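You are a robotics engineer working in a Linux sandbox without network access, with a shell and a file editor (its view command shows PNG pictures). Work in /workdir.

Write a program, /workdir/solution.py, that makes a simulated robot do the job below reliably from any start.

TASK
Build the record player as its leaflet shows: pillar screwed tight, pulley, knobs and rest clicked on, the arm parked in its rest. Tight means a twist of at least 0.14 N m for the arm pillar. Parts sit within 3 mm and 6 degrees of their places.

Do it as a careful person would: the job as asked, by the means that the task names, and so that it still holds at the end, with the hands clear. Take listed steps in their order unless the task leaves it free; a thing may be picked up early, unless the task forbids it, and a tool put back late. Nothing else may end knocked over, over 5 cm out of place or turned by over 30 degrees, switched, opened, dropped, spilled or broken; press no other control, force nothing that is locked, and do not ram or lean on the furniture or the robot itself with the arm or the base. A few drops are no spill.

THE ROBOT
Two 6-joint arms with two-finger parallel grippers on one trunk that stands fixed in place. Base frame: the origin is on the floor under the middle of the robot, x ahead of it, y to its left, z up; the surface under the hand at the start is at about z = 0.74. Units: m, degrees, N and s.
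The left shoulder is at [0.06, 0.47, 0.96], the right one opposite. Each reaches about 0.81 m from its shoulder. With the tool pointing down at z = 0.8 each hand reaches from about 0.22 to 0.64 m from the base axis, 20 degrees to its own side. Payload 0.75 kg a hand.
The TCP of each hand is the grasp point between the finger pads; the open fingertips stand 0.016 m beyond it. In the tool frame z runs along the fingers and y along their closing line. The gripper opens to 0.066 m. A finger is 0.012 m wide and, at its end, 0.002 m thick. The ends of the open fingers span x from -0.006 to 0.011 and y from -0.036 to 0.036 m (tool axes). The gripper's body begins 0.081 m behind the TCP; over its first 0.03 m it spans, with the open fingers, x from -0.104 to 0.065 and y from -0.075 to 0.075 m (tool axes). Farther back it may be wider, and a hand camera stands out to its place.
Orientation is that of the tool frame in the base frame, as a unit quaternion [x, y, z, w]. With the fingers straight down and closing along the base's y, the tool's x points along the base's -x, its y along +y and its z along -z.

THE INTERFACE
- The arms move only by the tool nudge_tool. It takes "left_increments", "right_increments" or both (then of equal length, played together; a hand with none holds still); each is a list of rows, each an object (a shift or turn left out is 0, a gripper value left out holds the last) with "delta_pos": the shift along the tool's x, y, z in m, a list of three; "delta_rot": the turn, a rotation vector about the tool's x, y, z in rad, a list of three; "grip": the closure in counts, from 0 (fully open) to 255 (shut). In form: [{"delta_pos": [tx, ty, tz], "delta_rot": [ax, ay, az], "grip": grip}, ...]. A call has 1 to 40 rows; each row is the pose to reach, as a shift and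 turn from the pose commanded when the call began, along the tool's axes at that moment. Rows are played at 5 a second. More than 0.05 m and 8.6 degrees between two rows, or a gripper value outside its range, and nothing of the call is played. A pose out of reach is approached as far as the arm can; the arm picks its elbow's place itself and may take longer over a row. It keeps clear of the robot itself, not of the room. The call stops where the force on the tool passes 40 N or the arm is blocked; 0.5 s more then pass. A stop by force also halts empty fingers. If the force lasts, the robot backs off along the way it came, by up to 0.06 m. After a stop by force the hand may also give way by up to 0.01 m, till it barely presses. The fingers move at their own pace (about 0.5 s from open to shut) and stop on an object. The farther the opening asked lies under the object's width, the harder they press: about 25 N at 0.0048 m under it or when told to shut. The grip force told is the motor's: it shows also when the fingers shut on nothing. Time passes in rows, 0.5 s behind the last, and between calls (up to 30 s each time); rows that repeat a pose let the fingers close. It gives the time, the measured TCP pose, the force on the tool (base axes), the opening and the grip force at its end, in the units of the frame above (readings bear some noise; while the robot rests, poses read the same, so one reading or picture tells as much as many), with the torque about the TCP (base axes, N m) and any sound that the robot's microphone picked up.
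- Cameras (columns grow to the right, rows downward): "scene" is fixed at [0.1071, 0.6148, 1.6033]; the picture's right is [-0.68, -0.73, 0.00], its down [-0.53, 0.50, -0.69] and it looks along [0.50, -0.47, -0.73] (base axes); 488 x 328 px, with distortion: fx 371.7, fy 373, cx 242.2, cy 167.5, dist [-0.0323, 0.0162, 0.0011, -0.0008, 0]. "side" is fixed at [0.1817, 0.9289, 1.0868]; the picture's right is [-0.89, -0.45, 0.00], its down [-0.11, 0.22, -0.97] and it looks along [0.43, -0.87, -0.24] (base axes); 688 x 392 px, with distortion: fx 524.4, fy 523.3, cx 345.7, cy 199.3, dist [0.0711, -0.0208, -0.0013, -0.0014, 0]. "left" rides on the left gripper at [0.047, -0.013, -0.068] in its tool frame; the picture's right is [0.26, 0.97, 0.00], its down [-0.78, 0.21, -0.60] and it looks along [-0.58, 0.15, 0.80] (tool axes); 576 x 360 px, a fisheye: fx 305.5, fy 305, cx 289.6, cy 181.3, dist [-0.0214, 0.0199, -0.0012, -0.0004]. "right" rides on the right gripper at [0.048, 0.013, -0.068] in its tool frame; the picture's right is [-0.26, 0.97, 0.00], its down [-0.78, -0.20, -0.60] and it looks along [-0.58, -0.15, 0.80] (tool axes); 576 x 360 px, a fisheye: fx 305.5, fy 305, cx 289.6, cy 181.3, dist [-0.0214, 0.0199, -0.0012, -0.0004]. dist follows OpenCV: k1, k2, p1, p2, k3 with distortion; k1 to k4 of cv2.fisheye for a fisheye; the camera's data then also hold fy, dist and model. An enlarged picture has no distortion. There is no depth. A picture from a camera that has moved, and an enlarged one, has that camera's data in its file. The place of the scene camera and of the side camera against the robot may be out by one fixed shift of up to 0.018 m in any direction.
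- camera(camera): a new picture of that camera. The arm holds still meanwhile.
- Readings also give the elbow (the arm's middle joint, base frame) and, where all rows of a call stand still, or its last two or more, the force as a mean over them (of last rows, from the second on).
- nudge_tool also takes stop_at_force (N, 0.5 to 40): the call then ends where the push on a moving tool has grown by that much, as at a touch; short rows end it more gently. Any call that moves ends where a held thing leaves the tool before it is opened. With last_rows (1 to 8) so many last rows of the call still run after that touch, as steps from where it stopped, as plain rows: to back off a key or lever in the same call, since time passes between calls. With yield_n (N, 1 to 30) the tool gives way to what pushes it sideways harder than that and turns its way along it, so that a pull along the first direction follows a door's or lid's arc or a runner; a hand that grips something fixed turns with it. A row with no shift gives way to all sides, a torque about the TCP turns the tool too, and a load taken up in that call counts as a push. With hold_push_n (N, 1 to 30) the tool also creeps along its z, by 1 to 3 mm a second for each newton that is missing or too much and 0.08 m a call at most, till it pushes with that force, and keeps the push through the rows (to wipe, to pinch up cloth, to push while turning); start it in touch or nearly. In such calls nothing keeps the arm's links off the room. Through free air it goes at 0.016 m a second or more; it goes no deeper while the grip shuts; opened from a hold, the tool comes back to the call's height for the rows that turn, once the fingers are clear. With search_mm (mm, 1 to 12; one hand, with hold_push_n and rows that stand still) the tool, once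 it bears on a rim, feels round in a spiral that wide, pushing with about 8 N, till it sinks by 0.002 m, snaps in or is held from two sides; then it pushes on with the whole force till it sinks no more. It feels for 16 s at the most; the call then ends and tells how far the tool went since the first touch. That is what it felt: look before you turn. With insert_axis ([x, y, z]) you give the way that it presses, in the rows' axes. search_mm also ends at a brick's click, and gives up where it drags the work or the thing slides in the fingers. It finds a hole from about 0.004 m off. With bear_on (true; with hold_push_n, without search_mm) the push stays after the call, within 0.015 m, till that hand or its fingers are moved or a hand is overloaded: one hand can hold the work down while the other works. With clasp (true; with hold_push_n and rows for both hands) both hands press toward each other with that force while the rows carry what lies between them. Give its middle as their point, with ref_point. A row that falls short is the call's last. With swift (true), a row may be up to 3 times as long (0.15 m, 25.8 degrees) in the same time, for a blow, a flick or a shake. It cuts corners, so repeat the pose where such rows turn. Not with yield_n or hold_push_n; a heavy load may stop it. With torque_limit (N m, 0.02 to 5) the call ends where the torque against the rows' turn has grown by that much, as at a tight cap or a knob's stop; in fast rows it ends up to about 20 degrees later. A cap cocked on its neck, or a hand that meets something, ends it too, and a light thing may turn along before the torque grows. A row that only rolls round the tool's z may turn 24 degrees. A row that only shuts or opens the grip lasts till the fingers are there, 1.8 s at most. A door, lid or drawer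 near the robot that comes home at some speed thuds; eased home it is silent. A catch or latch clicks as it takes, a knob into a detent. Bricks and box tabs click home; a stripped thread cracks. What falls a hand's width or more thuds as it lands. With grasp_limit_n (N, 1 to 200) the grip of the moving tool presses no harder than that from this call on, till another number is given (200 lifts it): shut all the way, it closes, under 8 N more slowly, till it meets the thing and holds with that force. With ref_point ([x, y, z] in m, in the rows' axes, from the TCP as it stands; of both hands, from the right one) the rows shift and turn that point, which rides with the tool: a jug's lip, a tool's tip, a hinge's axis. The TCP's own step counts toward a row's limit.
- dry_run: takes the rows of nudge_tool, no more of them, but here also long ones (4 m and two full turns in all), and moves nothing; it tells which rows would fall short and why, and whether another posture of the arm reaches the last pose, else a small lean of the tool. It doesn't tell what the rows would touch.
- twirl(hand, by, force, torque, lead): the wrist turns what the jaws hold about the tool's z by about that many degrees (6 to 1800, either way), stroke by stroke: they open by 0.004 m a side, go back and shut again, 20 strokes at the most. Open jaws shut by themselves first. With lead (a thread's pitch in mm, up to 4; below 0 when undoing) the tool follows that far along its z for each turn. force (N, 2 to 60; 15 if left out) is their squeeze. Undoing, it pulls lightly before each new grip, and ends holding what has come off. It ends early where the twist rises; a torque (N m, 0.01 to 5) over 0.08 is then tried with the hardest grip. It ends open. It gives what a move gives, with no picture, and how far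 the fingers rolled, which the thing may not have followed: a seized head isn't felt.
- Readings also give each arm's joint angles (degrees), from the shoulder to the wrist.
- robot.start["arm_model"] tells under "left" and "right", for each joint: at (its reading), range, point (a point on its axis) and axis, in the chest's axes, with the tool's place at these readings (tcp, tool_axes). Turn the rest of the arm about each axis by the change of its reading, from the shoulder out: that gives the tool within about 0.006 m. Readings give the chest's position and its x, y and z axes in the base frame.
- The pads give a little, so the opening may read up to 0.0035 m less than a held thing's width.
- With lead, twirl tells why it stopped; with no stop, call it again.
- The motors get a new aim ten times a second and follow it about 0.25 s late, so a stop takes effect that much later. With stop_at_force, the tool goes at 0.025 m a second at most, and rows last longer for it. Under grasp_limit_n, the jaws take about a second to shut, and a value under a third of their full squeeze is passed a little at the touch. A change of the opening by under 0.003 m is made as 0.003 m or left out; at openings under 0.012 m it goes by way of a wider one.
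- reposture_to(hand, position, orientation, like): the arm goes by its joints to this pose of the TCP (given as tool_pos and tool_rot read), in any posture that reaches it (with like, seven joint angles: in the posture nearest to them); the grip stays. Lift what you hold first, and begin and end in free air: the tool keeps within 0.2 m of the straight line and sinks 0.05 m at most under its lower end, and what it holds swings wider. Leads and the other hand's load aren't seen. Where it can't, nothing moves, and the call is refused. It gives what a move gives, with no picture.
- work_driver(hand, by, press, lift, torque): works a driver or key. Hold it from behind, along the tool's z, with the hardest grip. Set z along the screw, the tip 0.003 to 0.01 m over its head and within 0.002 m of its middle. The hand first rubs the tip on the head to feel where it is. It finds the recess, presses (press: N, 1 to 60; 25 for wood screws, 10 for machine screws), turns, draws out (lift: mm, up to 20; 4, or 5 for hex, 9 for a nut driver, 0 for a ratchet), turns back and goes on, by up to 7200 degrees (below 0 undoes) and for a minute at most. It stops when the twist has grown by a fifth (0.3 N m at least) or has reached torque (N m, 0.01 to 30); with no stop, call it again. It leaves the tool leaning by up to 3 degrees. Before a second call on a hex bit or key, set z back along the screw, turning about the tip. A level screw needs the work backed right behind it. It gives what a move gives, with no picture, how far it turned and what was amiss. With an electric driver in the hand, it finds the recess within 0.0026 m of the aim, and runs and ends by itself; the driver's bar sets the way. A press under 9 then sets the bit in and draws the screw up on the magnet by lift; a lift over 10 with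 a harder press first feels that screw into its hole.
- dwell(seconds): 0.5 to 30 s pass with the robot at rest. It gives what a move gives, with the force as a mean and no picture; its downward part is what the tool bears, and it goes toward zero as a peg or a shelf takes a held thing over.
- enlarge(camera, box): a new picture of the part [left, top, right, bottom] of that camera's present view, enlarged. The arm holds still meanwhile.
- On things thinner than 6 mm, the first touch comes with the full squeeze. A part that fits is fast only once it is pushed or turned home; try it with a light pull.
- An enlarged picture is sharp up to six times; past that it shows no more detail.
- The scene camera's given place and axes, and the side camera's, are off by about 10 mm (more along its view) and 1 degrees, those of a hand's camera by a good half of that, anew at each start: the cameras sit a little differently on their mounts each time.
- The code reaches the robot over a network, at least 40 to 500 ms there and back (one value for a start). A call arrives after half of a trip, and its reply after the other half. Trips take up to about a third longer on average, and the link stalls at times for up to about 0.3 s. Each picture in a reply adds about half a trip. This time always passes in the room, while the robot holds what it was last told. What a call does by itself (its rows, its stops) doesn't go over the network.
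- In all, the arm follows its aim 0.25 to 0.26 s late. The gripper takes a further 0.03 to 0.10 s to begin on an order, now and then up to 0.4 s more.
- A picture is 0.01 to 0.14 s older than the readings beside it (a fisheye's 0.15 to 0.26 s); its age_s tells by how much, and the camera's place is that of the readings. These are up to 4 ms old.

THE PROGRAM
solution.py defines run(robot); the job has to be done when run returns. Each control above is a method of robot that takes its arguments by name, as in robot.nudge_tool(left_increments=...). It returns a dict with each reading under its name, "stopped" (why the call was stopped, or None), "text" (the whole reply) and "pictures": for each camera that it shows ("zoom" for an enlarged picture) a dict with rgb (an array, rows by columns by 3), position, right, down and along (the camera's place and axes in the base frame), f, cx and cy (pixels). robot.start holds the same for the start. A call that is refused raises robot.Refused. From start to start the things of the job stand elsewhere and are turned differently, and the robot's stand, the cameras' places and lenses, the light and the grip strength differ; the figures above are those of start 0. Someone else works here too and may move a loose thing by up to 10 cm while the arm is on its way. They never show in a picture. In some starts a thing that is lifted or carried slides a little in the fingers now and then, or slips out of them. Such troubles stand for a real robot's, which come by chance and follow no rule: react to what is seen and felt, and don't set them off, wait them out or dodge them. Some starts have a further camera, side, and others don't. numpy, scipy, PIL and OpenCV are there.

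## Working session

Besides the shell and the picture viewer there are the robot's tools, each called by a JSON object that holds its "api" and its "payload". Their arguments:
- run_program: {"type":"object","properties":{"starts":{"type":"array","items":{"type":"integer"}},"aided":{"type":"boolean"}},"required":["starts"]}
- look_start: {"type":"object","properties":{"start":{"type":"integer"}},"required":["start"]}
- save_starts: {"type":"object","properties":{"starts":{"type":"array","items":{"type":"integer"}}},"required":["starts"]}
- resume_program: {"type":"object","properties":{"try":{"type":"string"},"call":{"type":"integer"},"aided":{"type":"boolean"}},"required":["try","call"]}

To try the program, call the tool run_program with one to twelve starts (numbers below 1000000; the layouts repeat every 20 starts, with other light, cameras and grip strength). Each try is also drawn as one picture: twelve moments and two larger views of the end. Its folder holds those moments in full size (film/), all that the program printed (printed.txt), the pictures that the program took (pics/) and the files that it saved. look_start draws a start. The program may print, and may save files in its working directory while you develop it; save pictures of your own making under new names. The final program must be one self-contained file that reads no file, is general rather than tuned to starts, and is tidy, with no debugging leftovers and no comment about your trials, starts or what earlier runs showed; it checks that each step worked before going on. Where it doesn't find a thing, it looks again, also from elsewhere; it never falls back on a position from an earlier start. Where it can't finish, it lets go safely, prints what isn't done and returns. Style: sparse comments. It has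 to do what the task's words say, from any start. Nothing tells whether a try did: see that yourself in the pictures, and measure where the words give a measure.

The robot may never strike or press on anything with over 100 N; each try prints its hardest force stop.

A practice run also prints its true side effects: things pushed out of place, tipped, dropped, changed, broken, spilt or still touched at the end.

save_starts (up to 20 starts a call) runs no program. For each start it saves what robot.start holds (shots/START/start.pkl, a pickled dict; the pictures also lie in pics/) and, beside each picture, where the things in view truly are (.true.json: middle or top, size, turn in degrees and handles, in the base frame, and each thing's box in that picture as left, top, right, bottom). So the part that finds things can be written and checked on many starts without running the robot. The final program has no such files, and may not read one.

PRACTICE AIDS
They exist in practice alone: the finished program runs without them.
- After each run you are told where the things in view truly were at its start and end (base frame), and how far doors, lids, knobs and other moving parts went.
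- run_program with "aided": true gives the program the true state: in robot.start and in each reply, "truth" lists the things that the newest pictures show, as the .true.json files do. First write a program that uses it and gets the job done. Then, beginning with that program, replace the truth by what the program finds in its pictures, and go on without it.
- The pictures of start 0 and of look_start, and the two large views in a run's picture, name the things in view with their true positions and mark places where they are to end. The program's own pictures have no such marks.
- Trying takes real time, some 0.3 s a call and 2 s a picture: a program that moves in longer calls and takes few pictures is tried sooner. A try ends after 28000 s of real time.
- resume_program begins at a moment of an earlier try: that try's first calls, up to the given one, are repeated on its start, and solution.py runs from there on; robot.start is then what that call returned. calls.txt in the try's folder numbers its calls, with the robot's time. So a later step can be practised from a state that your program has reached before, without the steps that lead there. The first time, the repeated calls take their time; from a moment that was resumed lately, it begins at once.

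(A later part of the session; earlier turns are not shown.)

```bash
cd /workdir; ls; wc -l src/*.py dev/*.py; cat solution.py; cat dev/exp.py; cat lg.sh; mkdir -p bak/1940 && cp -r src dev bak/1940/
```

```text
bak
dev
lg.sh
mont.py
pics
runs
shots
solution.py
src
start0
tab.py
    87 src/a_geom.py
   363 src/b_vision.py
   175 src/c_shapes.py
   250 src/d_arm.py
   120 src/e_room.py
    77 src/f_calib.py
   115 src/g_parts.py
   145 src/h_bench.py
   204 src/i_eyes.py
   107 src/j_hands.py
   190 src/k_fit.py
   142 src/l_haul.py
    92 src/m_job.py
    29 dev/b1.py
    19 dev/b2.py
   116 dev/base0.py
    16 dev/c1.py
     9 dev/c2.py
    76 dev/dv.py
     4 dev/ed.py
     9 dev/exp.py
    19 dev/f1.py
    47 dev/f2.py
    16 dev/f3.py
    29 dev/k1.py
    30 dev/k2.py
    15 dev/k3.py
    25 dev/kcal.py
    58 dev/lab.py
    10 dev/m1.py
    15 dev/m2.py
    10 dev/m3.py
    19 dev/m4.py
    30 dev/m5.py
    24 dev/m6.py
    28 dev/p1.py
    28 dev/p2.py
    14 dev/plm.py
    83 dev/pm.py
     7 dev/s1.py
    10 dev/s2.py
    11 dev/s3.py
     5 dev/s4.py
    24 dev/s5.py
     9 dev/s6.py
     9 dev/s7.py
    16 dev/s8.py
    12 dev/t1.py
    22 dev/top.py
     8 dev/tx.py
  2978 total
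exec(open('/workdir/dev/exp.py').read())
whole=run
def run(robot): guarded(lambda: whole(robot))
exec(open('/workdir/dev/p1.py').read().split("if __name__")[0])
def resume(robot,run,n):
    spy=Spy(robot,n); j=load(f'/workdir/runs/{run}/ck_{n}.pkl',spy)
    R=j.arms[0].readings; old=[a.read() for a in j.arms]; R.update(spy.dwell(seconds=0.5))
    for o,a in zip(old,j.arms): a.command=a.read()@inv(o)@a.command
    return j
def guarded(f):
    try: f()
    except Exception: L('CRASH',traceback.format_exc()[-900:])
#!/bin/bash
# lg.sh run start [tail]
grep -vE "^     feed|^(left|right) [0-9] met|^  File|^    +[~^a-z]|Traceback|^  push|^ion" runs/$1_start$2/log.txt | sed -E 's/ +/ /g; s/\[ /[/g; s/ \]/]/g; s/stopped in row ([0-9]+) \([a-z]+ hand\): (.{22})[^;]*;[a-z ]* one/STOP r\1 \2/' | cut -c1-170 | tail -n ${3:-12}
```

```bash
cd /workdir; cat src/m_job.py src/l_haul.py
```

```text
class Builder(Hauler):
    """The job as a whole."""

    def spare(self, part, seat):
        """The loose part of a kind that lies nearest a seat."""
        if part in self.missing():
            self.survey()
        spares = [thing for thing in self.loose() if thing.part is part]
        if not spares:
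            raise Trouble(f"the {part.name} is not to be found")
        return min(spares, key=lambda thing: norm(thing.middle - (self.host(part) @ seat)[:3, 3]))

    def let_go(self):
        """Get both hands empty and off the work."""
        for arm in self.arms:
            arm.command, arm.slack = arm.read(), np.zeros(6)
            if arm.load is not None and self.holds(arm):
                self.shed(arm)
            if arm.load is not None or arm["gripper_force"] > 3:
                self.release(arm)

    def recover(self, trouble, thorough):
        self.let_go()
        self.find_plinth(self.active or self.nearest_arm(self.plinth[:3, 3]), 25)
        if thorough:
            self.things = [thing for thing in self.things if thing.seat is not None]
            self.survey()
        elif isinstance(trouble, Lost):
            self.things.remove(trouble.thing)
            self.survey(near=trouble.thing.middle)

    def persist(self, index):
        """Do one step of the leaflet, starting afresh after each mishap."""
        (part, seat), trouble, stuck = STEPS[index], None, []
        for attempt in range(9):
            try:
                if trouble is not None:
                    self.recover(trouble, attempt in (4, 7))
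                self.bring_near(index, stuck)
                self.fit(self.spare(part, seat), seat)
                return
            except (Trouble, self.robot.Refused) as error:
                trouble = error
                stuck += [error.thing] if isinstance(error, Stuck) else []
                print(f"{part.name}: {error}")
                L('!! TROUBLE',part.name,error,'call',self.robot.n,[l.strip() for l in traceback.format_exc().splitlines() if ', in ' in l][-1][-30:]) #dbg
                checkpoint(self,'trouble') #dbg
        raise Trouble(f"the {part.name} could not be fitted")

    def pending(self):
        return [index for index in range(len(STEPS)) if not self.done(index)]

    def build(self):
        if not self.things: #dbg
            self.survey(self.orient())
        checkpoint(self,'surveyed') #dbg
        for _ in range(3):
            for index in self.pending():
                self.persist(index)
                checkpoint(self,'STEP %d %s'%(index,STEPS[index][0].name)) #dbg
            self.review()
            if not self.pending():
                return

    def review(self):
        """See that the parts that only lie in their places are still there."""
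        for part in (TONE_ARM, WEIGHT):
            thing = self.fitted(part)[0]
            if not self.inspect(self.nearest_arm(thing.middle), thing, part.seats[0]):
                return


def run(robot):
    robot = Spy(robot) #dbg
    builder = Builder(robot)
    finish(builder)


def finish(builder):
    try:
        builder.build()
    except (Trouble, builder.robot.Refused) as trouble:
        print(trouble)
    try:
        builder.let_go()
        if builder.active is not None:
            builder.park(builder.active)
    except (Trouble, builder.robot.Refused) as trouble:
        print(trouble)
    left = [STEPS[index][0].name for index in builder.pending()]
    print("Not fitted: " + ", ".join(left) if left else "The record player is built.")
    L('END',left,'t',builder.robot.t,'cpu',time.process_time()) #dbg
FEET = np.array(list(itertools.product((-0.105, 0.105), (-0.075, 0.075), (0,))))
SEATS = np.array([seat if part.host is None else part.host.seats[0] @ seat for part, seat in STEPS])
WORKPLACES = np.array([[seat[:3, 3], seat[:3, 3] + part.run_up + (part.host is not None) * part.middle] for seat, (part, _) in zip(SEATS, STEPS)])
Handle = collections.namedtuple("Handle", "point width folds step fitted cost")
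HANDLES = [Handle(np.array(point) * MM, width * MM, *rest) for point, width, *rest in (
    ((*BEARING, 1), 16.4, 24, 4, False, 0), ((*IDLER_PIN, 2), 6, 24, 1, False, 0.6), ((*KNOB_SHAFTS[0], 0), 6, 24, 2, False, 0.8),
    ((*KNOB_SHAFTS[1], 0), 6, 24, 3, False, 0.8), ((*STUD, 0), 8, 24, 5, False, 0.6), ((*PEG, 0), 5.1, 4, 6, False, 2.5), ((*BEARING, 26), 38.2, 24, 4, True, 0.6))]
Pull = collections.namedtuple("Pull", "gain handle path blockers climbs")


def flat(poses, points):
    """Points as seen in the frame of each of many poses, in plan."""
    return ((points - poses[..., None, :3, 3]) @ poses[..., :3, :3])[..., :2]


class Hauler(Fitter):
    """Drawing the plinth along, so that the hands reach its places."""

    def done(self, index):
        return any(norm(thing.seat[:3, 3] - SEATS[index, :3, 3]) < 0.012 for thing in self.fitted(STEPS[index][0]))

    @staticmethod
    def slides(start, point):
        """The plinth's poses, each centimetre, when a point of it is pulled in each of many directions."""
        ways = 0.01 * spins(24)[:, :3, 0]
        poses = [np.tile(start, (len(ways), 1, 1))]
        for _ in range(26):
            across = np.cross(EZ, poses[-1][:, :3, :3] @ (point * (1, 1, 0)))
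            turned = 1.3 * (across * ways).sum(1) / (0.129 ** 2 + 1.69 * (across ** 2).sum(1))
            pose = poses[-1].copy()
            pose[:, :3, :3] = spin(2, np.degrees(turned)) @ pose[:, :3, :3]
            pose[:, :3, 3] += ways - turned[:, None] * across
            poses.append(pose)
        return np.stack(poses, 1)

    def distances(self, poses, points):
        """How far points of the plinth are from each shoulder, in plan."""
        places = points @ np.swapaxes(poses[..., :3, :3], -1, -2) + poses[..., None, :3, 3]
        return np.array([norm((places - arm.shoulder)[..., :2], axis=-1) for arm in self.arms])

    def hardship(self, poses, index):
        """A cost for how far out the places for this and the later steps lie."""
        far, cost = np.maximum(*(self.distances(poses, WORKPLACES[:, k]) for k in (0, 1))).min(0), 0
        for k in range(index, len(STEPS)):
            own = np.maximum(0, (far[..., k] - 0.56) / 0.014 if STEPS[k][0] is PILLAR else (far[..., k] - 0.61) / 0.028) ** 2
            cost = cost + (8 * np.sqrt(own + 4) - 16 if k == index else 1.5 * np.sqrt(own + 4) - 3)
        return cost

    def footing(self, poses, handle):
        """Along paths of the plinth: a cost for standing over the board's edge, and whether feet have had to climb it."""
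        places = np.vstack([FEET, np.zeros(3)]) @ np.swapaxes(poses[..., :3, :3], -1, -2) + poses[..., None, :3, 3]
        off = (np.abs(apply(inv(self.board), places)[..., :2]) - (0.43, 0.165)).max(-1)
        feet, farthest = off[..., :4], np.maximum.accumulate(off[..., :4], 1)
        climbs = np.maximum.accumulate(((farthest > 0.008) & (feet < np.minimum(0.014, farthest - 0.003))).any(-1), 1)
        lifts = not handle.fitted and unit(FEET[feet[0, 0] > 0.008].sum(0)) @ handle.point > 0.045
        teeters = np.maximum(0, 1 - np.abs(off[..., 4]) / 0.04)
        return 2.5 * (feet.max(-1) > -0.008) + 3 * teeters + np.where(climbs, 2 if lifts else np.inf, 0), climbs

    def pulls(self, start, index, stuck):
        """The best straight pull by each handle in each direction; gain is what it saves less what it costs."""
        loose = [thing for thing in self.loose() if np.abs(flat(self.plinth, thing.middle[None]) / (0.125, 0.095)).max() > 1]
        edges = [(0.205, y, 0) for y in np.arange(-0.6, 0.6, 0.03)] + [apply(self.board, (x, 0.195, 0)) for x in np.arange(-0.51, -0.08, 0.03)]
        fixed = [apply(self.board, solid.corners[::2]) for solid in BOARD.solids[1:]] + [np.array(edges)]
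        obstacles = [(None, points) for points in fixed] + [(thing, apply(thing.pose, thing.part.cloud[::7])) for thing in loose]
        for handle in HANDLES:
            if self.done(handle.step) != handle.fitted:
                continue
            poses, touched = self.slides(start, handle.point), {}
            cost, climbs = self.footing(poses, handle)
            cost += self.hardship(poses, index)
            for thing, points in obstacles:
                gap = norm(np.maximum(np.abs(flat(poses, points)) - (0.125, 0.095), 0), axis=-1).min(-1)
                hit = touched[thing] = np.maximum.accumulate(gap < np.minimum(gap[:, :1] - 0.002, 0.018), 1)
                crowds = 0 if thing is None else np.maximum(0, 1 - gap / 0.035) * (40 if thing in stuck else 2)
                cost += np.where(hit, np.inf if thing is None or thing in stuck else 5, crowds)
            reach = self.distances(poses, handle.point[None])[..., 0].min(0)
            toll = np.maximum.accumulate(np.maximum(0, (reach - 0.62) / 0.04) ** 2 + np.where(reach > 0.72, np.inf, 0), 1)
            gain = cost[0, 0] - cost - toll - handle.cost - 0.15 * np.arange(poses.shape[1])
            for way, end in enumerate(gain[:, 2:].argmax(1) + 2):
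                yield Pull(gain[way, end], handle, poses[way, :end + 1], [thing for thing in loose if touched[thing][way, end]], climbs[way, min(end, 7)])

    def best_pulls(self, index, stuck):
        """Pulls, the best first; where one is not enough, each counts with the best that can follow it."""
        pulls = sorted(self.pulls(self.plinth, index, stuck), key=lambda pull: -pull.gain)[:40]
        if pulls and self.hardship(pulls[0].path[-1] if pulls[0].gain > 0 else self.plinth, index) > 14:
            pulls = [pull._replace(gain=pull.gain + 0.8 * max(0, *(after.gain for after in self.pulls(pull.path[-1], index, stuck))))
                     for pull in pulls if pull.gain > -12]
        return sorted(pulls, key=lambda pull: -pull.gain)[:12]

    def hold_for(self, handle, path):
        """The move that takes a handle and draws it along a path, with a finger behind it if that can be; or None."""
        grasps = spins(handle.folds)[:, None] @ np.array([g[0] for g in pinches((0, 0, 0), EX, 0, 4)])
        grasps = grasps[grasps[..., 2, 2] < -0.6]
        grasps[:, :3, 3] += handle.point + np.outer(2 * MM - lowest(grasps, finger_cloud(0)), EZ)
        tools, opening = path[[0, -1], None] @ grasps, handle.width + 2 * GAP
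        way = unit(apply(path[-1], handle.point) - apply(path[0], handle.point))
        cost = np.array([arm.strain(tools).sum(0) + 0.1 * (arm.joints(tools[0])[0][:, 5] / 90) ** 2 for arm in self.arms])
        cost += 4 * (1 + grasps[:, 2, 2]) + 4 * (1 - (tools[0, :, :3, 1] @ way) ** 2) + self.relief().crowding(frame(None, MM * EZ) @ tools[0], opening)
        i, g = np.unravel_index(cost.argmin(), cost.shape)
        return Move(self.arms[i], grasps[g], opening, grasps[g], handle.width, path[-1], True) if np.isfinite(cost.min()) else None

    def clear(self, thing, path):
        """Put a part down out of the plinth's way."""
        relief = Relief(self.placed(thing) + [(PLINTH, pose) for pose in path[::-3]])
        move = self.take(thing, lambda: self.plan(thing, self.stages(thing.part, relief, thing.part.lays[:1])[0]))
        self.lay(move.arm, move.end)

    def draw(self, move, pull, path):
        """Draw the plinth along a path by a handle; where feet hang over the board's edge, lift them onto it."""
        arm, point, start = move.arm, pull.handle.point, self.plinth
        found = self.seize(move, self.built().around(point, 0.03), start, point, 0.024, self.relief())
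        tools = [shifted(pose @ move.grasp, (found - start)[:3, 3] + 6 * MM * EZ * pull.climbs) for pose in path]
        way, before = unit(tools[-1][:3, 3] - tools[0][:3, 3]), arm.pose
        if pull.climbs:
            arm.bear(tools[0], EZ, 7)
            L('lifted',mm(arm.pose[:3,3]-before[:3,3]),'F',arm['force'],'w',arm['width']) #dbg
        stopped = arm.follow(tools[1:], 4 * way + 7 * EZ if pull.climbs else 8 * way)
        L('drawn',stopped,'asked',mm(tools[-1][:3,3]-before[:3,3]),'got',mm(arm.pose[:3,3]-before[:3,3]),'skew %.0f tilt %.0f'%(np.degrees(np.arccos(abs(before[:3,1]@way))),angle(before[:3,2],-EZ)),'F',arm['force'],'w',arm['width'],self.robot.n) #dbg
        self.place_plinth(shifted(path[-1], -arm.miss(tools[-1]) * (1, 1, 0)))
        if pull.climbs and not stopped:
            arm.bear(shifted(arm.pose, (before[2, 3] - arm.pose[2, 3]) * EZ), -EZ, 0)
        self.release(arm)
        self.find_plinth(arm, 25)
        L('moved',dpose(start,self.plinth)) #dbg
        return apart(start, self.plinth)[0] > 0.25 * apart(start, path[-1])[0]

    def bring_near(self, index, stuck):
        """Move the plinth for as long as that makes the work easier."""
        for least in [3.5] + [1.5] * 9:
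            for pull in self.best_pulls(index, stuck):
                path = pull.path[:8]
                move = self.hold_for(pull.handle, path) if pull.gain > least else None
                if move is not None:
                    break
            else:
                return
            L('PULL',index,'gain %.1f'%pull.gain,mm(pull.handle.point),move.arm.side,mm(pull.path[-1][:2,3]-pull.path[0][:2,3]),'%.0f deg'%wrap(heading(pull.path[-1][:3,0])-heading(pull.path[0][:3,0])),[t.part.name for t in pull.blockers],'climbs'*int(pull.climbs)) #dbg
            if pull.blockers:
                self.clear(pull.blockers[0], pull.path)
            elif not self.draw(move, pull, path):
                raise Trouble("the plinth does not follow")
            checkpoint(self,'drawn') #dbg
```

{"api": "run_program", "payload": {"starts": [60,63,65,70], "aided": true}}

```text
start 60: the program ran to its end; ended at 1932 s after 1036 calls; force stops 0; side effects: player weight on the floor; picture: runs/022_start60/film.png
truly, at the start (base frame, m): player plinth middle [0.576, 0.053, 0.779], turned -174.0 degrees; idler wheel middle [0.507, 0.289, 0.755], turned 61.0 degrees; turntable platter middle [0.64, 0.3, 0.77], turned -90.0 degrees; tone arm middle [0.643, -0.248, 0.764], turned 100.0 degrees; balance weight middle [0.615, -0.31, 0.762], turned -90.0 degrees; pickup head middle [0.421, -0.281, 0.759], turned -164.0 degrees; motor pulley middle [0.452, 0.328, 0.757], turned 115.0 degrees; arm pillar middle [0.665, -0.347, 0.766], turned 151.0 degrees; arm rest middle [0.643, -0.398, 0.755], turned -90.0 degrees; control knob middle [0.462, 0.385, 0.758], turned -155.0 degrees; control knob middle [0.503, 0.463, 0.758], turned 14.0 degrees
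truly, at the end (base frame, m): player plinth middle [0.472, 0.069, 0.779], turned -151.0 degrees; idler wheel middle [0.556, 0.063, 0.8], turned 30.0 degrees; turntable platter middle [0.509, 0.084, 0.815], turned -122.0 degrees; tone arm middle [0.513, -0.065, 0.789], turned -143.0 degrees; balance weight middle [2.848, -1.158, 0.012], turned 166.0 degrees; pickup head middle [0.418, -0.28, 0.759], turned -164.0 degrees; motor pulley middle [0.544, 0.085, 0.802], turned 110.0 degrees; arm pillar middle [0.428, -0.017, 0.809], turned -72.0 degrees; arm rest middle [0.391, 0.051, 0.816], turned 28.0 degrees; control knob middle [0.528, 0.186, 0.802], turned -171.0 degrees; control knob middle [0.409, 0.122, 0.802], turned -31.0 degrees
pillar: the plinth does not follow
balance weight: the balance weight is not home
balance weight: the place for the balance weight does not show
balance weight: the place for the balance weight does not show
balance weight: the place for the balance weight does not show
the arm does not get where it is sent
balance weight: the balance weight is not to be found
balance weight: the balance weight is not to be found
balance weight: the balance weight is not to be found
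balance weight: the balance weight is not to be found
balance weight: the balance weight is not to be found
the balance weight could not be fitted
Not fitted: balance weight, pickup head

start 63: the program ran to its end; ended at 1575 s after 829 calls; force stops 0; side effects: none; picture: runs/022_start63/film.png
truly, at the start (base frame, m): player plinth middle [0.538, -0.033, 0.779], turned -91.0 degrees; idler wheel middle [0.475, 0.151, 0.755], turned -97.0 degrees; turntable platter middle [0.632, 0.225, 0.77], turned -91.0 degrees; tone arm middle [0.461, -0.357, 0.76], turned 89.0 degrees; balance weight middle [0.596, -0.384, 0.762], turned -91.0 degrees; pickup head middle [0.697, -0.147, 0.759], turned 151.0 degrees; motor pulley middle [0.62, 0.345, 0.757], turned -109.0 degrees; arm pillar middle [0.622, -0.278, 0.766], turned 129.0 degrees; arm rest middle [0.582, -0.246, 0.757], turned -21.0 degrees; control knob middle [0.415, 0.064, 0.758], turned -51.0 degrees; control knob middle [0.435, 0.369, 0.758], turned -17.0 degrees; green work board middle [0.573, -0.034, 0.754], turned -91.0 degrees
truly, at the end (base frame, m): player plinth middle [0.47, -0.071, 0.779], turned -84.0 degrees; idler wheel middle [0.509, 0.004, 0.8], turned -93.0 degrees; turntable platter middle [0.471, -0.031, 0.815], turned -114.0 degrees; tone arm middle [0.496, -0.16, 0.822], turned 17.0 degrees; balance weight middle [0.623, -0.036, 0.762], turned 97.0 degrees; pickup head middle [0.693, -0.15, 0.759], turned 151.0 degrees; motor pulley middle [0.483, 0.002, 0.802], turned -166.0 degrees; arm pillar middle [0.533, -0.145, 0.809], turned -7.0 degrees; arm rest middle [0.456, -0.153, 0.816], turned -83.0 degrees; control knob middle [0.383, 0.025,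 0.802], turned -107.0 degrees; control knob middle [0.397, -0.109, 0.802], turned 15.0 degrees
knob: the knob is no longer there
pillar: the pillar is no longer there
arm rest: the arm rest is no longer there
arm rest: the arm rest is no longer there
arm rest: the arm rest is no longer there
arm rest: the arm rest is no longer there
balance weight: the balance weight is not home
balance weight: the place for the balance weight does not show
balance weight: the balance weight is no longer there
balance weight: there is no way to take the balance weight
balance weight: there is no way to take the balance weight
balance weight: there is no way to take the balance weight
balance weight: there is no way to take the balance weight
balance weight: there is no way to take the balance weight
balance weight: there is no way to take the balance weight
the balance weight could not be fitted
Not fitted: balance weight, pickup head

start 65: the program ran to its end; ended at 1476 s after 826 calls; force stops 0; side effects: none; picture: runs/022_start65/film.png
truly, at the start (base frame, m): player plinth middle [0.542, 0.032, 0.779], turned 20.0 degrees; idler wheel middle [0.469, 0.223, 0.755], turned -169.0 degrees; turntable platter middle [0.671, 0.278, 0.77], turned -90.0 degrees; tone arm middle [0.505, -0.34, 0.76], turned 88.0 degrees; balance weight middle [0.643, -0.331, 0.762], turned -90.0 degrees; pickup head middle [0.626, -0.174, 0.759], turned 1.0 degrees; motor pulley middle [0.531, 0.416, 0.757], turned -33.0 degrees; arm pillar middle [0.498, -0.287, 0.766], turned -21.0 degrees; arm rest middle [0.556, -0.304, 0.757], turned 117.0 degrees; control knob middle [0.474, 0.42, 0.758], turned -147.0 degrees; control knob middle [0.54, 0.345, 0.758], turned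 -14.0 degrees; green work board middle [0.615, 0.019, 0.754], turned -90.0 degrees
truly, at the end (base frame, m): player plinth middle [0.404, 0.019, 0.775], turned 16.0 degrees; idler wheel middle [0.322, 0.044, 0.792], turned 171.0 degrees; turntable platter middle [0.363, 0.013, 0.809], turned -137.0 degrees; tone arm middle [0.72, 0.119, 0.758], turned 4.0 degrees; balance weight middle [0.718, 0.096, 0.762], turned 78.0 degrees; pickup head middle [0.626, -0.175, 0.759], turned 1.0 degrees; motor pulley middle [0.329, 0.019, 0.794], turned -80.0 degrees; arm pillar middle [0.464, 0.094, 0.809], turned -67.0 degrees; arm rest middle [0.485, 0.02, 0.816], turned -163.0 degrees; control knob middle [0.453, -0.046, 0.799], turned 134.0 degrees; control knob middle [0.324, -0.083, 0.792], turned -73.0 degrees
knob: the knob is not home
balance weight: the balance weight is not home
balance weight: the place for the balance weight does not show
the arm does not get where it is sent
balance weight: the balance weight is out of reach
balance weight: the balance weight is out of reach
balance weight: there is no way to take the balance weight
balance weight: there is no way to take the balance weight
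balance weight: there is no way to take the balance weight
balance weight: there is no way to take the balance weight
balance weight: there is no way to take the balance weight
the balance weight could not be fitted
Not fitted: balance weight, pickup head

start 70: the program ran to its end; ended at 1748 s after 1046 calls; force stops 0; side effects: none; picture: runs/022_start70/film.png
truly, at the start (base frame, m): player plinth middle [0.483, 0.015, 0.779], turned -91.0 degrees; idler wheel middle [0.445, 0.408, 0.755], turned 88.0 degrees; turntable platter middle [0.576, 0.322, 0.77], turned 21.0 degrees; tone arm middle [0.599, -0.243, 0.764], turned -68.0 degrees; balance weight middle [0.545, -0.335, 0.762], turned -91.0 degrees; pickup head middle [0.411, -0.214, 0.759], turned -78.0 degrees; motor pulley middle [0.606, 0.085, 0.757], turned 34.0 degrees; arm pillar middle [0.463, -0.333, 0.766], turned 68.0 degrees; arm rest middle [0.368, -0.33, 0.757], turned -71.0 degrees; control knob middle [0.405, 0.351, 0.758], turned 163.0 degrees; control knob middle [0.444, 0.169, 0.758], turned 48.0 degrees; green work board middle [0.518, 0.015, 0.754], turned -91.0 degrees
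truly, at the end (base frame, m): player plinth middle [0.43, -0.025, 0.779], turned -101.0 degrees; idler wheel middle [0.489, 0.035, 0.8], turned 17.0 degrees; turntable platter middle [0.442, 0.013, 0.815], turned -22.0 degrees; tone arm middle [0.593, -0.017, 0.764], turned 128.0 degrees; balance weight middle [0.767, 0.107, 0.755], turned 68.0 degrees; pickup head middle [0.407, -0.217, 0.759], turned -79.0 degrees; motor pulley middle [0.464, 0.04, 0.802], turned 25.0 degrees; arm pillar middle [0.468, -0.115, 0.809], turned -49.0 degrees; arm rest middle [0.392, -0.1, 0.816], turned -101.0 degrees; control knob middle [0.349, -0.04, 0.802], turned 153.0 degrees; control knob middle [0.375, 0.092, 0.802], turned 23.0 degrees
balance weight: the balance weight is not home
balance weight: the place for the balance weight does not show
balance weight: the place for the balance weight does not show
the arm does not get where it is sent
balance weight: the balance weight is out of reach
balance weight: the balance weight is not to be found
balance weight: the balance weight is not to be found
balance weight: the balance weight is not to be found
balance weight: the balance weight is not to be found
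balance weight: the balance weight is not to be found
the balance weight could not be fitted
Not fitted: balance weight, pickup head
```

```bash
cd /workdir; cat src/k_fit.py src/j_hands.py
```

```text
TIGHT, THREAD = 0.2, 7.8 * MM


class Fitter(Hands):
    """Putting parts onto the plinth."""

    def peeks(self, arm, tool, target):
        """Two poses near a tool pose from which the camera sees a target past the load."""
        relief = self.relief(arm.load)
        shifts = np.array([(x, y, z) for x, y in grid(0.15, 0.025)[:, :2] for z in (0.012, 0.03, 0.05)])
        poses = np.array([shifted(tool, shift) for shift in shifts])
        cost = arm.strain(poses) + norm(shifts, axis=1) / 0.03 + np.where(relief.clearance(poses, arm.cloud(), 0.012) > 0.014, 0, np.inf)
        seen = arm.sees(apply(inv(tool), target + 5 * MM * AXES - shifts[:, None]), arm.pinch, (25, 25, 550, 335))
        eyes = (poses @ arm.mount)[:, :3, 3]
        rays = unit(eyes - target)
        cost += 12 * (1 - seen.mean(1)) + 6 * relief.hides(target + 4 * MM * EZ, eyes)
        pairs = cost[:, None] + cost + np.maximum(0, 22 - np.degrees(np.arccos(np.clip(rays @ rays.T, -1, 1)))) / 3
        if not np.isfinite(pairs.min()):
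            raise Trouble("the place cannot be seen")
        return sorted(poses[list(np.unravel_index(pairs.argmin(), pairs.shape))], key=lambda pose: -apart(pose, tool)[0])

    def aim(self, arm, seat):
        """Measure the host from near where the hand will work, and the load once more; gives the host's pose."""
        part = arm.load.part
        host, mouth = self.host(part), seat[:3, 3] - part.way * part.depth
        target = seat[:3, 3] if part is TONE_ARM else mouth
        close, wide = [], []
        for pose in self.peeks(arm, host @ frame(seat[:3, :3], mouth) @ inv(arm.held), apply(host, target)):
            self.go(arm, pose)
            close.append(arm.zoom(apply(host, target), 0.032))
            wide.append(arm.view(WIDE))
            for view in (close[-1], wide[-1]):
                view.block([(solid, view.tool @ arm.held, 1.5 * MM) for solid in part.shape.solids])
        self.gauge(arm)
        plain = self.refit_plinth(wide)
        host, near = self.host(part), (self.built() if part.host is None else part.host.shape).around(target, 0.03)
        pose, met = track(close, near, host, target, 0.005, 0.15 if part.host is None else 1)
        L('aim met %.2f'%met,mm(apply(pose,target)-apply(host,target)),dpose(host,pose),[show(v,[(near,pose)],'aim') for v in close]) #dbg
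        if met < (0.45 if plain else 0.6):
            raise Trouble(f"the place for the {part.name} does not show")
        return pose

    def refit_plinth(self, views):
        shape = self.built()
        pose = refine(views, shape, self.plinth, (8, 6, 4, 3, 2), (0.002, 0.5))[0]
        met = np.mean([refine([view], shape, pose, (3, 2), (0.3 * MM, 0.1))[1] for view in views])
        L('plinth met %.2f'%met,dpose(self.plinth,pose),[show(v,[(shape,pose)],'plinth') for v in views[:1]]) #dbg
        if met > 0.42:
            self.place_plinth(pose)
        return met > 0.42

    def enter(self, arm, home, way, depth, lead_in):
        """Bring the load's mouth over its pin and feel it on; tell whether it went."""
        mouth, across = arm.held[:3, 3], swing(EZ, way * np.sign(way[2] + 1e-9))
        self.go(arm, shifted(home, -way * (depth + 0.014)))
        for x, y in ((0, 0), (1, 0), (-0.5, 0.87), (-0.5, -0.87)):
            line = shifted(home, across @ (x, y, 0) * 1.3 * MM)
            arm.feed(shifted(line, -way * (depth - lead_in - MM)), way, mouth, slow=lead_in + 6 * MM)
            self.where(arm,home,way,'  fed') #dbg
            for force in (2, 4):
                left = arm.miss(line, mouth) @ way
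                if left > depth - lead_in:
                    ensure(arm.bear(shifted(line, -way * (left - MM)), way, force, mouth, stir=1.2 * MM))
                    self.where(arm,home,way,'  stirred') #dbg
            miss = arm.miss(home, mouth)
            if miss @ way < depth - lead_in and norm(np.cross(miss, way)) < 3 * MM:
                return True
            ensure(arm.bear(shifted(line, -way * (depth + 0.01)), -way, 0, mouth))
        return False

    def push_home(self, arm, home, way):
        """Push along the line on which the load went on, harder and harder, till it clicks or is home; tell whether it did."""
        part, mouth = arm.load.part, arm.held[:3, 3]
        miss = arm.miss(home, mouth)
        line, arm.heard = shifted(home, way * (miss @ way) - miss), ""
        for force in (2, 4, 6, 9, 13, 17, 21, 25, 29, 33) if part.clicks else (2, 4, 6, 9, 12, 15):
            for _ in range(12):
                left = arm.miss(line, mouth) @ way
                stopped = arm.bear(shifted(line, -way * (left - np.clip(left, 0, 3 * MM))), way, force, mouth, stir=0.5 * MM * (force == 6 and left > 4 * MM))
                self.where(arm,home,way,'  push %d'%force) #dbg
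                now = arm.miss(line, mouth) @ way
                if "snap" in arm.heard or stopped or now < -4 * MM:
                    return "snap" in arm.heard
                if left - now < MM:
                    break
            if force >= 6 and not part.clicks and now < 1.5 * MM:
                return True
        return False

    def where(self,a,home,way,tag): #dbg
        m=a.miss(home,a.held[:3,3]); L(tag,'left',mm(m@way),'side',mm(m-way*(m@way)),'ang %.1f'%apart(home,a.pose)[1],'F',a['force'],'T',a['torque'],'w',a['width'],a.heard,self.robot.n) #dbg

    def strokes(self, arm, axis, tool, relief):
        """How far the hand on the pillar can turn back, and forward, about an axis."""
        turned = axis @ np.array([frame(turn(EZ, -a)) for a in np.arange(-330, 331, 10)]) @ inv(axis) @ tool
        free = (arm.strain(turned) < 1.2) & np.isfinite(relief.crowding(frame(None, 2 * MM * EZ) @ turned, 0.022 + 3 * GAP))
        smooth = np.abs(np.diff(arm.joints(turned)[0][:, 5])) < 40
        return 10 * np.cumprod(free[32::-1] & smooth[32::-1]).sum(), 10 * np.cumprod(free[34:] & smooth[33:]).sum()

    def screw(self, arm, axis, height):
        """Turn the pillar down its stud from a height, stroke by stroke, till the twist rises; tell whether it did."""
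        relief, stops, spun = self.relief(arm.load), 0, heading((inv(axis) @ arm.pose @ arm.held)[:3, 0])

        def tool(spun, height):
            return axis @ frame(turn(EZ, spun), max(height, 0) * EZ) @ inv(arm.held)

        while height > -3 * LEAD:
            back, forward = self.strokes(arm, axis, tool(spun, height), relief)
            L('  stroke h',mm(height),back,forward,dpose(tool(spun,height),arm.pose),'T',arm['torque'],'F',arm['force'],'w',arm['width'],arm.heard,self.robot.n) #dbg
            if forward >= 30:
                fast = (height - 1.2 * MM) / LEAD * 360
                turns = np.arange(0, min(forward, fast) + 1, 8.0) if fast > 30 else np.arange(0, forward + 1, 4.0)
                path = [tool(spun - a, height - a / 360 * LEAD) for a in turns[1:]]
                stopped = arm.follow(path, -2 * axis[:3, 2], arm.held[:3, 3], torque_limit=TIGHT)
                turned = turns[-1] if not stopped else (spun + 10 - heading((inv(axis) @ arm.pose @ arm.held)[:3, 0])) % 360 - 10
                spun, height, stops = spun - turned, height - turned / 360 * LEAD, bool(stopped) * (1 + stops * (turned < 12))
                L('   stop',stopped,'by %.1f'%turned,'h',mm(height),'T',arm['torque']) if stopped else 0 #dbg
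                if stops == 2 or not self.holds(arm):
                    return self.holds(arm)
                if stopped:
                    arm.relax()
            elif back >= 30:
                arm.relax()
                arm.grip(arm.pinch + 4 * GAP)
                ensure(arm.follow([tool(spun + a, height) for a in np.linspace(0, back, back // 8 + 2)[1:]]))
                spun += back
                for _ in range(4):
                    if norm(arm.miss(tool(spun, height))) > MM:
                        ensure(arm.correct(tool(spun, height)))
                self.clench(arm, arm.pinch)
            else:
                break
        return False

    def mount(self, arm, seat):
        """Put the load into a seat on its host and let go; tell whether it was felt to go home."""
        part = arm.load.part
        if self.threaded(arm.load):
            height = (inv(self.plinth @ seat) @ arm.load.pose)[2, 3]
            done = self.screw(arm, frame(self.plinth[:3, :3], arm.load.pose[:3, 3] - height * self.plinth[:3, 2]), height)
            self.release(arm)
            return done
        if part is PILLAR:
            relief, axis = self.relief(arm.load), self.plinth @ seat
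            seat = seat @ frame(turn(EZ, self.strokes(arm, axis, shifted(axis @ inv(arm.held), 7 * MM * EZ), relief)[0] - 10))
        for _ in range(2):
            host = self.aim(arm, seat)
            home, way = host @ seat @ inv(arm.held), host[:3, :3] @ part.way
            if self.enter(arm, home, way, part.depth, 1.5 * MM if part is PILLAR else 3 * MM):
                checkpoint(self,'entered') #dbg
                done = self.screw(arm, host @ seat, THREAD) if part is PILLAR else self.push_home(arm, home, way)
                self.release(arm)
                return done
        raise Trouble(f"the {part.name} does not go onto its place")

    def inspect(self, arm, thing, seat):
        """Look whether a part is in its seat, and note it as fitted or loose."""
        part, wide = thing.part, []
        thing.seat = None
        self.locate(arm, thing, wide)
        if not self.refit_plinth(wide):
            self.find_plinth(arm)
        found = inv(self.host(part)) @ thing.pose
        L('SEAT',part.name,mm(found[:3,3]),mm(found[:3,3]-seat[:3,3]),'%.1f deg'%part.turned(found,seat)) #dbg
        if norm(found[:3, 3] - seat[:3, 3]) < 2.3 * MM and part.turned(found, seat) < 5:
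            thing.seat = inv(self.plinth) @ thing.pose
        return thing.seat is not None

    def fit(self, thing, seat):
        """Bring a loose part into its seat."""
        part = thing.part
        for _ in range(5):
            move = self.take(thing, lambda: self.plan(thing, (self.host(part) @ seat)[None], self.host(part)[:3, :3] @ part.run_up))
            if move.final:
                break
            if part is TONE_ARM and move.end[2, 3] > PLATE:
                self.mount(move.arm, inv(self.plinth) @ move.end)
            else:
                self.lay(move.arm, move.end)
            checkpoint(self,'staged') #dbg
        else:
            raise Trouble(f"the {part.name} does not come to lie as it should")
        checkpoint(self,'picked') #dbg
        done = self.mount(move.arm, inv(self.host(part)) @ move.end)
        if done and part.clicks:
            thing.seat = seat
            self.place_plinth(self.plinth)
        elif not self.inspect(move.arm, thing, seat) or (not done and (part.clicks or part is PILLAR)):
            thing.seat = None
            raise Trouble(f"the {part.name} is not home")
class Hands(Eyes):
    """Taking things and putting them down."""

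    def seize(self, move, shape, pose, middle, radius, relief, sunk=0.0):
        """Come up to something, look once more, and shut the fingers on it. Gives its pose."""
        arm, wide = move.arm, min(FULL_OPENING, move.opening + 0.022)
        mapped = shifted(pose @ move.approach, sunk * EZ)
        backs = np.array([frame(None, -d * EZ) for d in np.arange(0.032, 0.09, 0.01)])
        clear = relief.clearance(mapped @ backs, np.vstack([finger_cloud(wide), body_cloud(wide)]), 8 * MM) > 0.012
        self.go(arm, pose @ move.approach @ backs[clear.argmax()], wide)
        view = arm.zoom(apply(pose, middle), radius + 0.008)
        found, met = track([view], shape, pose, middle, 0.006, 2)
        L('pregrasp met %.2f'%met,dpose(pose,found),show(view,[(shape,found)],'pre')) #dbg
        if met < 0.5:
            raise Trouble("what the hand was to take is not there")
        tool, roomy = found @ move.approach, np.isfinite(relief.crowding(mapped, move.opening + 2 * GAP))
        arm.grip(min(FULL_OPENING, move.opening + (2.2 if roomy else 0.4) * GAP))
        arrived = arm.feed(tool, tool[:3, 2], slow=4 * MM, stride=2.5 * MM)
        L('at grasp',arrived,dpose(tool,arm.pose)) #dbg
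        if not arrived and arm.miss(tool) @ tool[:3, 2] > 3.5 * MM:
            raise Trouble("the fingers are blocked")
        self.clench(arm, move.width)
        return found

    @staticmethod
    def clench(arm, width):
        arm.grip(0)
        if abs(arm.grip(0) + MM - width) > 2.5 * MM:
            raise Trouble("the grasp has missed")

    def pick(self, thing, move):
        arm, part, relief = move.arm, thing.part, self.relief(thing)
        sunk = (self.grounded(thing, relief) - thing.pose)[2, 3]
        thing.pose = self.seize(move, part.shape, thing.pose, part.middle, part.radius, relief, sunk)
        astray = arm.miss(thing.pose @ move.approach) @ arm.pose[:3, :3] * (1, 0, 1)
        arm.load, arm.pinch, arm.held = thing, move.width, shifted(inv(move.grasp), astray)
        if not self.threaded(thing):
            ensure(arm.bear(shifted(arm.pose, 0.03 * EZ), EZ, 5 * (part is PLATTER)))
            arm.tare()
            self.gauge(arm)

    def gauge(self, arm):
        """Measure how the load sits in the fingers; it can only have slid and turned between the pads."""
        part, pads = arm.load.part, frame(None, PINCH)
        view = arm.zoom(apply(arm.pose @ arm.held, part.middle), part.radius + 0.008)
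        shape, best = Shape().add(part.shape, inv(pads) @ arm.held), (None, 0)
        for doubt, degrees in ((0.003, 0), (0.009, 0), (0.009, 12), (0.009, -12), (0.009, 25), (0.009, -25)):
            guess = view.tool @ pads @ frame(turn(EY, degrees))
            shifts = grid(doubt, 0.5 * MM, guess[:3, [0, 2]].T)
            start = shifted(guess, shifts[scan(view, shape, guess, shifts, 3).argmax()])
            fit = refine([view], shape, start, (14, 10, 8, 6, 4), ((doubt / 3, 0.5 * MM, doubt / 3), (2, 4, 2)), anchor=guess)
            best = max(best, fit, key=lambda fit: fit[1])
            if best[1] > 0.68:
                break
        L('held met %.2f'%best[1],dpose(view.tool@pads,best[0]) if best[1] else '','w',arm['width'],show(view,[(shape,best[0] if best[1] else view.tool@pads),(finger_edges(arm.pinch),view.tool)],'held')) #dbg
        if best[1] < 0.45 or not self.holds(arm):
            raise Trouble(f"the {part.name} has slipped")
        arm.held = inv(view.tool) @ best[0] @ inv(pads) @ arm.held

    @staticmethod
    def holds(arm):
        return arm["width"] > arm.pinch - 4 * MM

    def lay(self, arm, end):
        """Put the load down, by feel."""
        self.go(arm, shifted(end @ inv(arm.held), 0.022 * EZ))
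        self.gauge(arm)
        self.lower(arm, end)

    def lower(self, arm, end):
        arm.feed(shifted(end @ inv(arm.held), -8 * MM * EZ), -EZ, apply(arm.held, arm.load.part.middle), slow=0.013)
        self.release(arm)

    def shed(self, arm):
        """Put the load down on a free place, lying as it lay; failing that, on what is below it."""
        thing, relief = arm.load, self.relief(arm.load)
        lay = thing.part.lying(thing.pose[:3, :3])
        ends = np.array([frame(spun[:3, :3], spot) @ lay for spot in self.spots(thing.part, relief) for spun in spins(24)] + [thing.pose])
        tools = frame(None, 2 * MM * EZ) @ ends @ inv(arm.held)
        cost = arm.strain(tools) + relief.crowding(tools, arm.pinch + 2 * GAP) + 2 * norm(tools[:, :3, 3] - arm.pose[:3, 3], axis=1)
        try:
            self.go(arm, shifted(tools[np.r_[cost[:-1], 99].argmin()], 0.02 * EZ))
        except Trouble as trouble:
            print(trouble)
        self.lower(arm, shifted(arm.pose @ arm.held, -relief.clearance(arm.pose, arm.cloud()) * EZ))

    def release(self, arm):
        """Ease off, open and draw back."""
        arm.relax()
        relief, width = self.relief(arm.load), float(arm["width"]) + MM
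        if arm.load is not None:
            arm.load.pose, arm.load = arm.pose @ arm.held, None
        roomy = np.isfinite(relief.crowding(shifted(arm.pose, 3 * MM * EZ), width + 4 * GAP))
        arm.grip(min(FULL_OPENING, width + (4.2 if roomy else 2.4) * GAP))
        back = -arm.pose[:3, 2]
        arm.bear(shifted(arm.pose, 0.035 * back), back, 0)

    def take(self, thing, plan):
        """Measure a thing and pick it up for the move that plan() then gives."""
        arm = self.nearest_arm(thing.middle)
        self.locate(arm, thing)
        move = plan()
        if move.arm is not arm:
            self.locate(move.arm, thing)
            move = plan()
        self.pick(thing, move)
        return move
```

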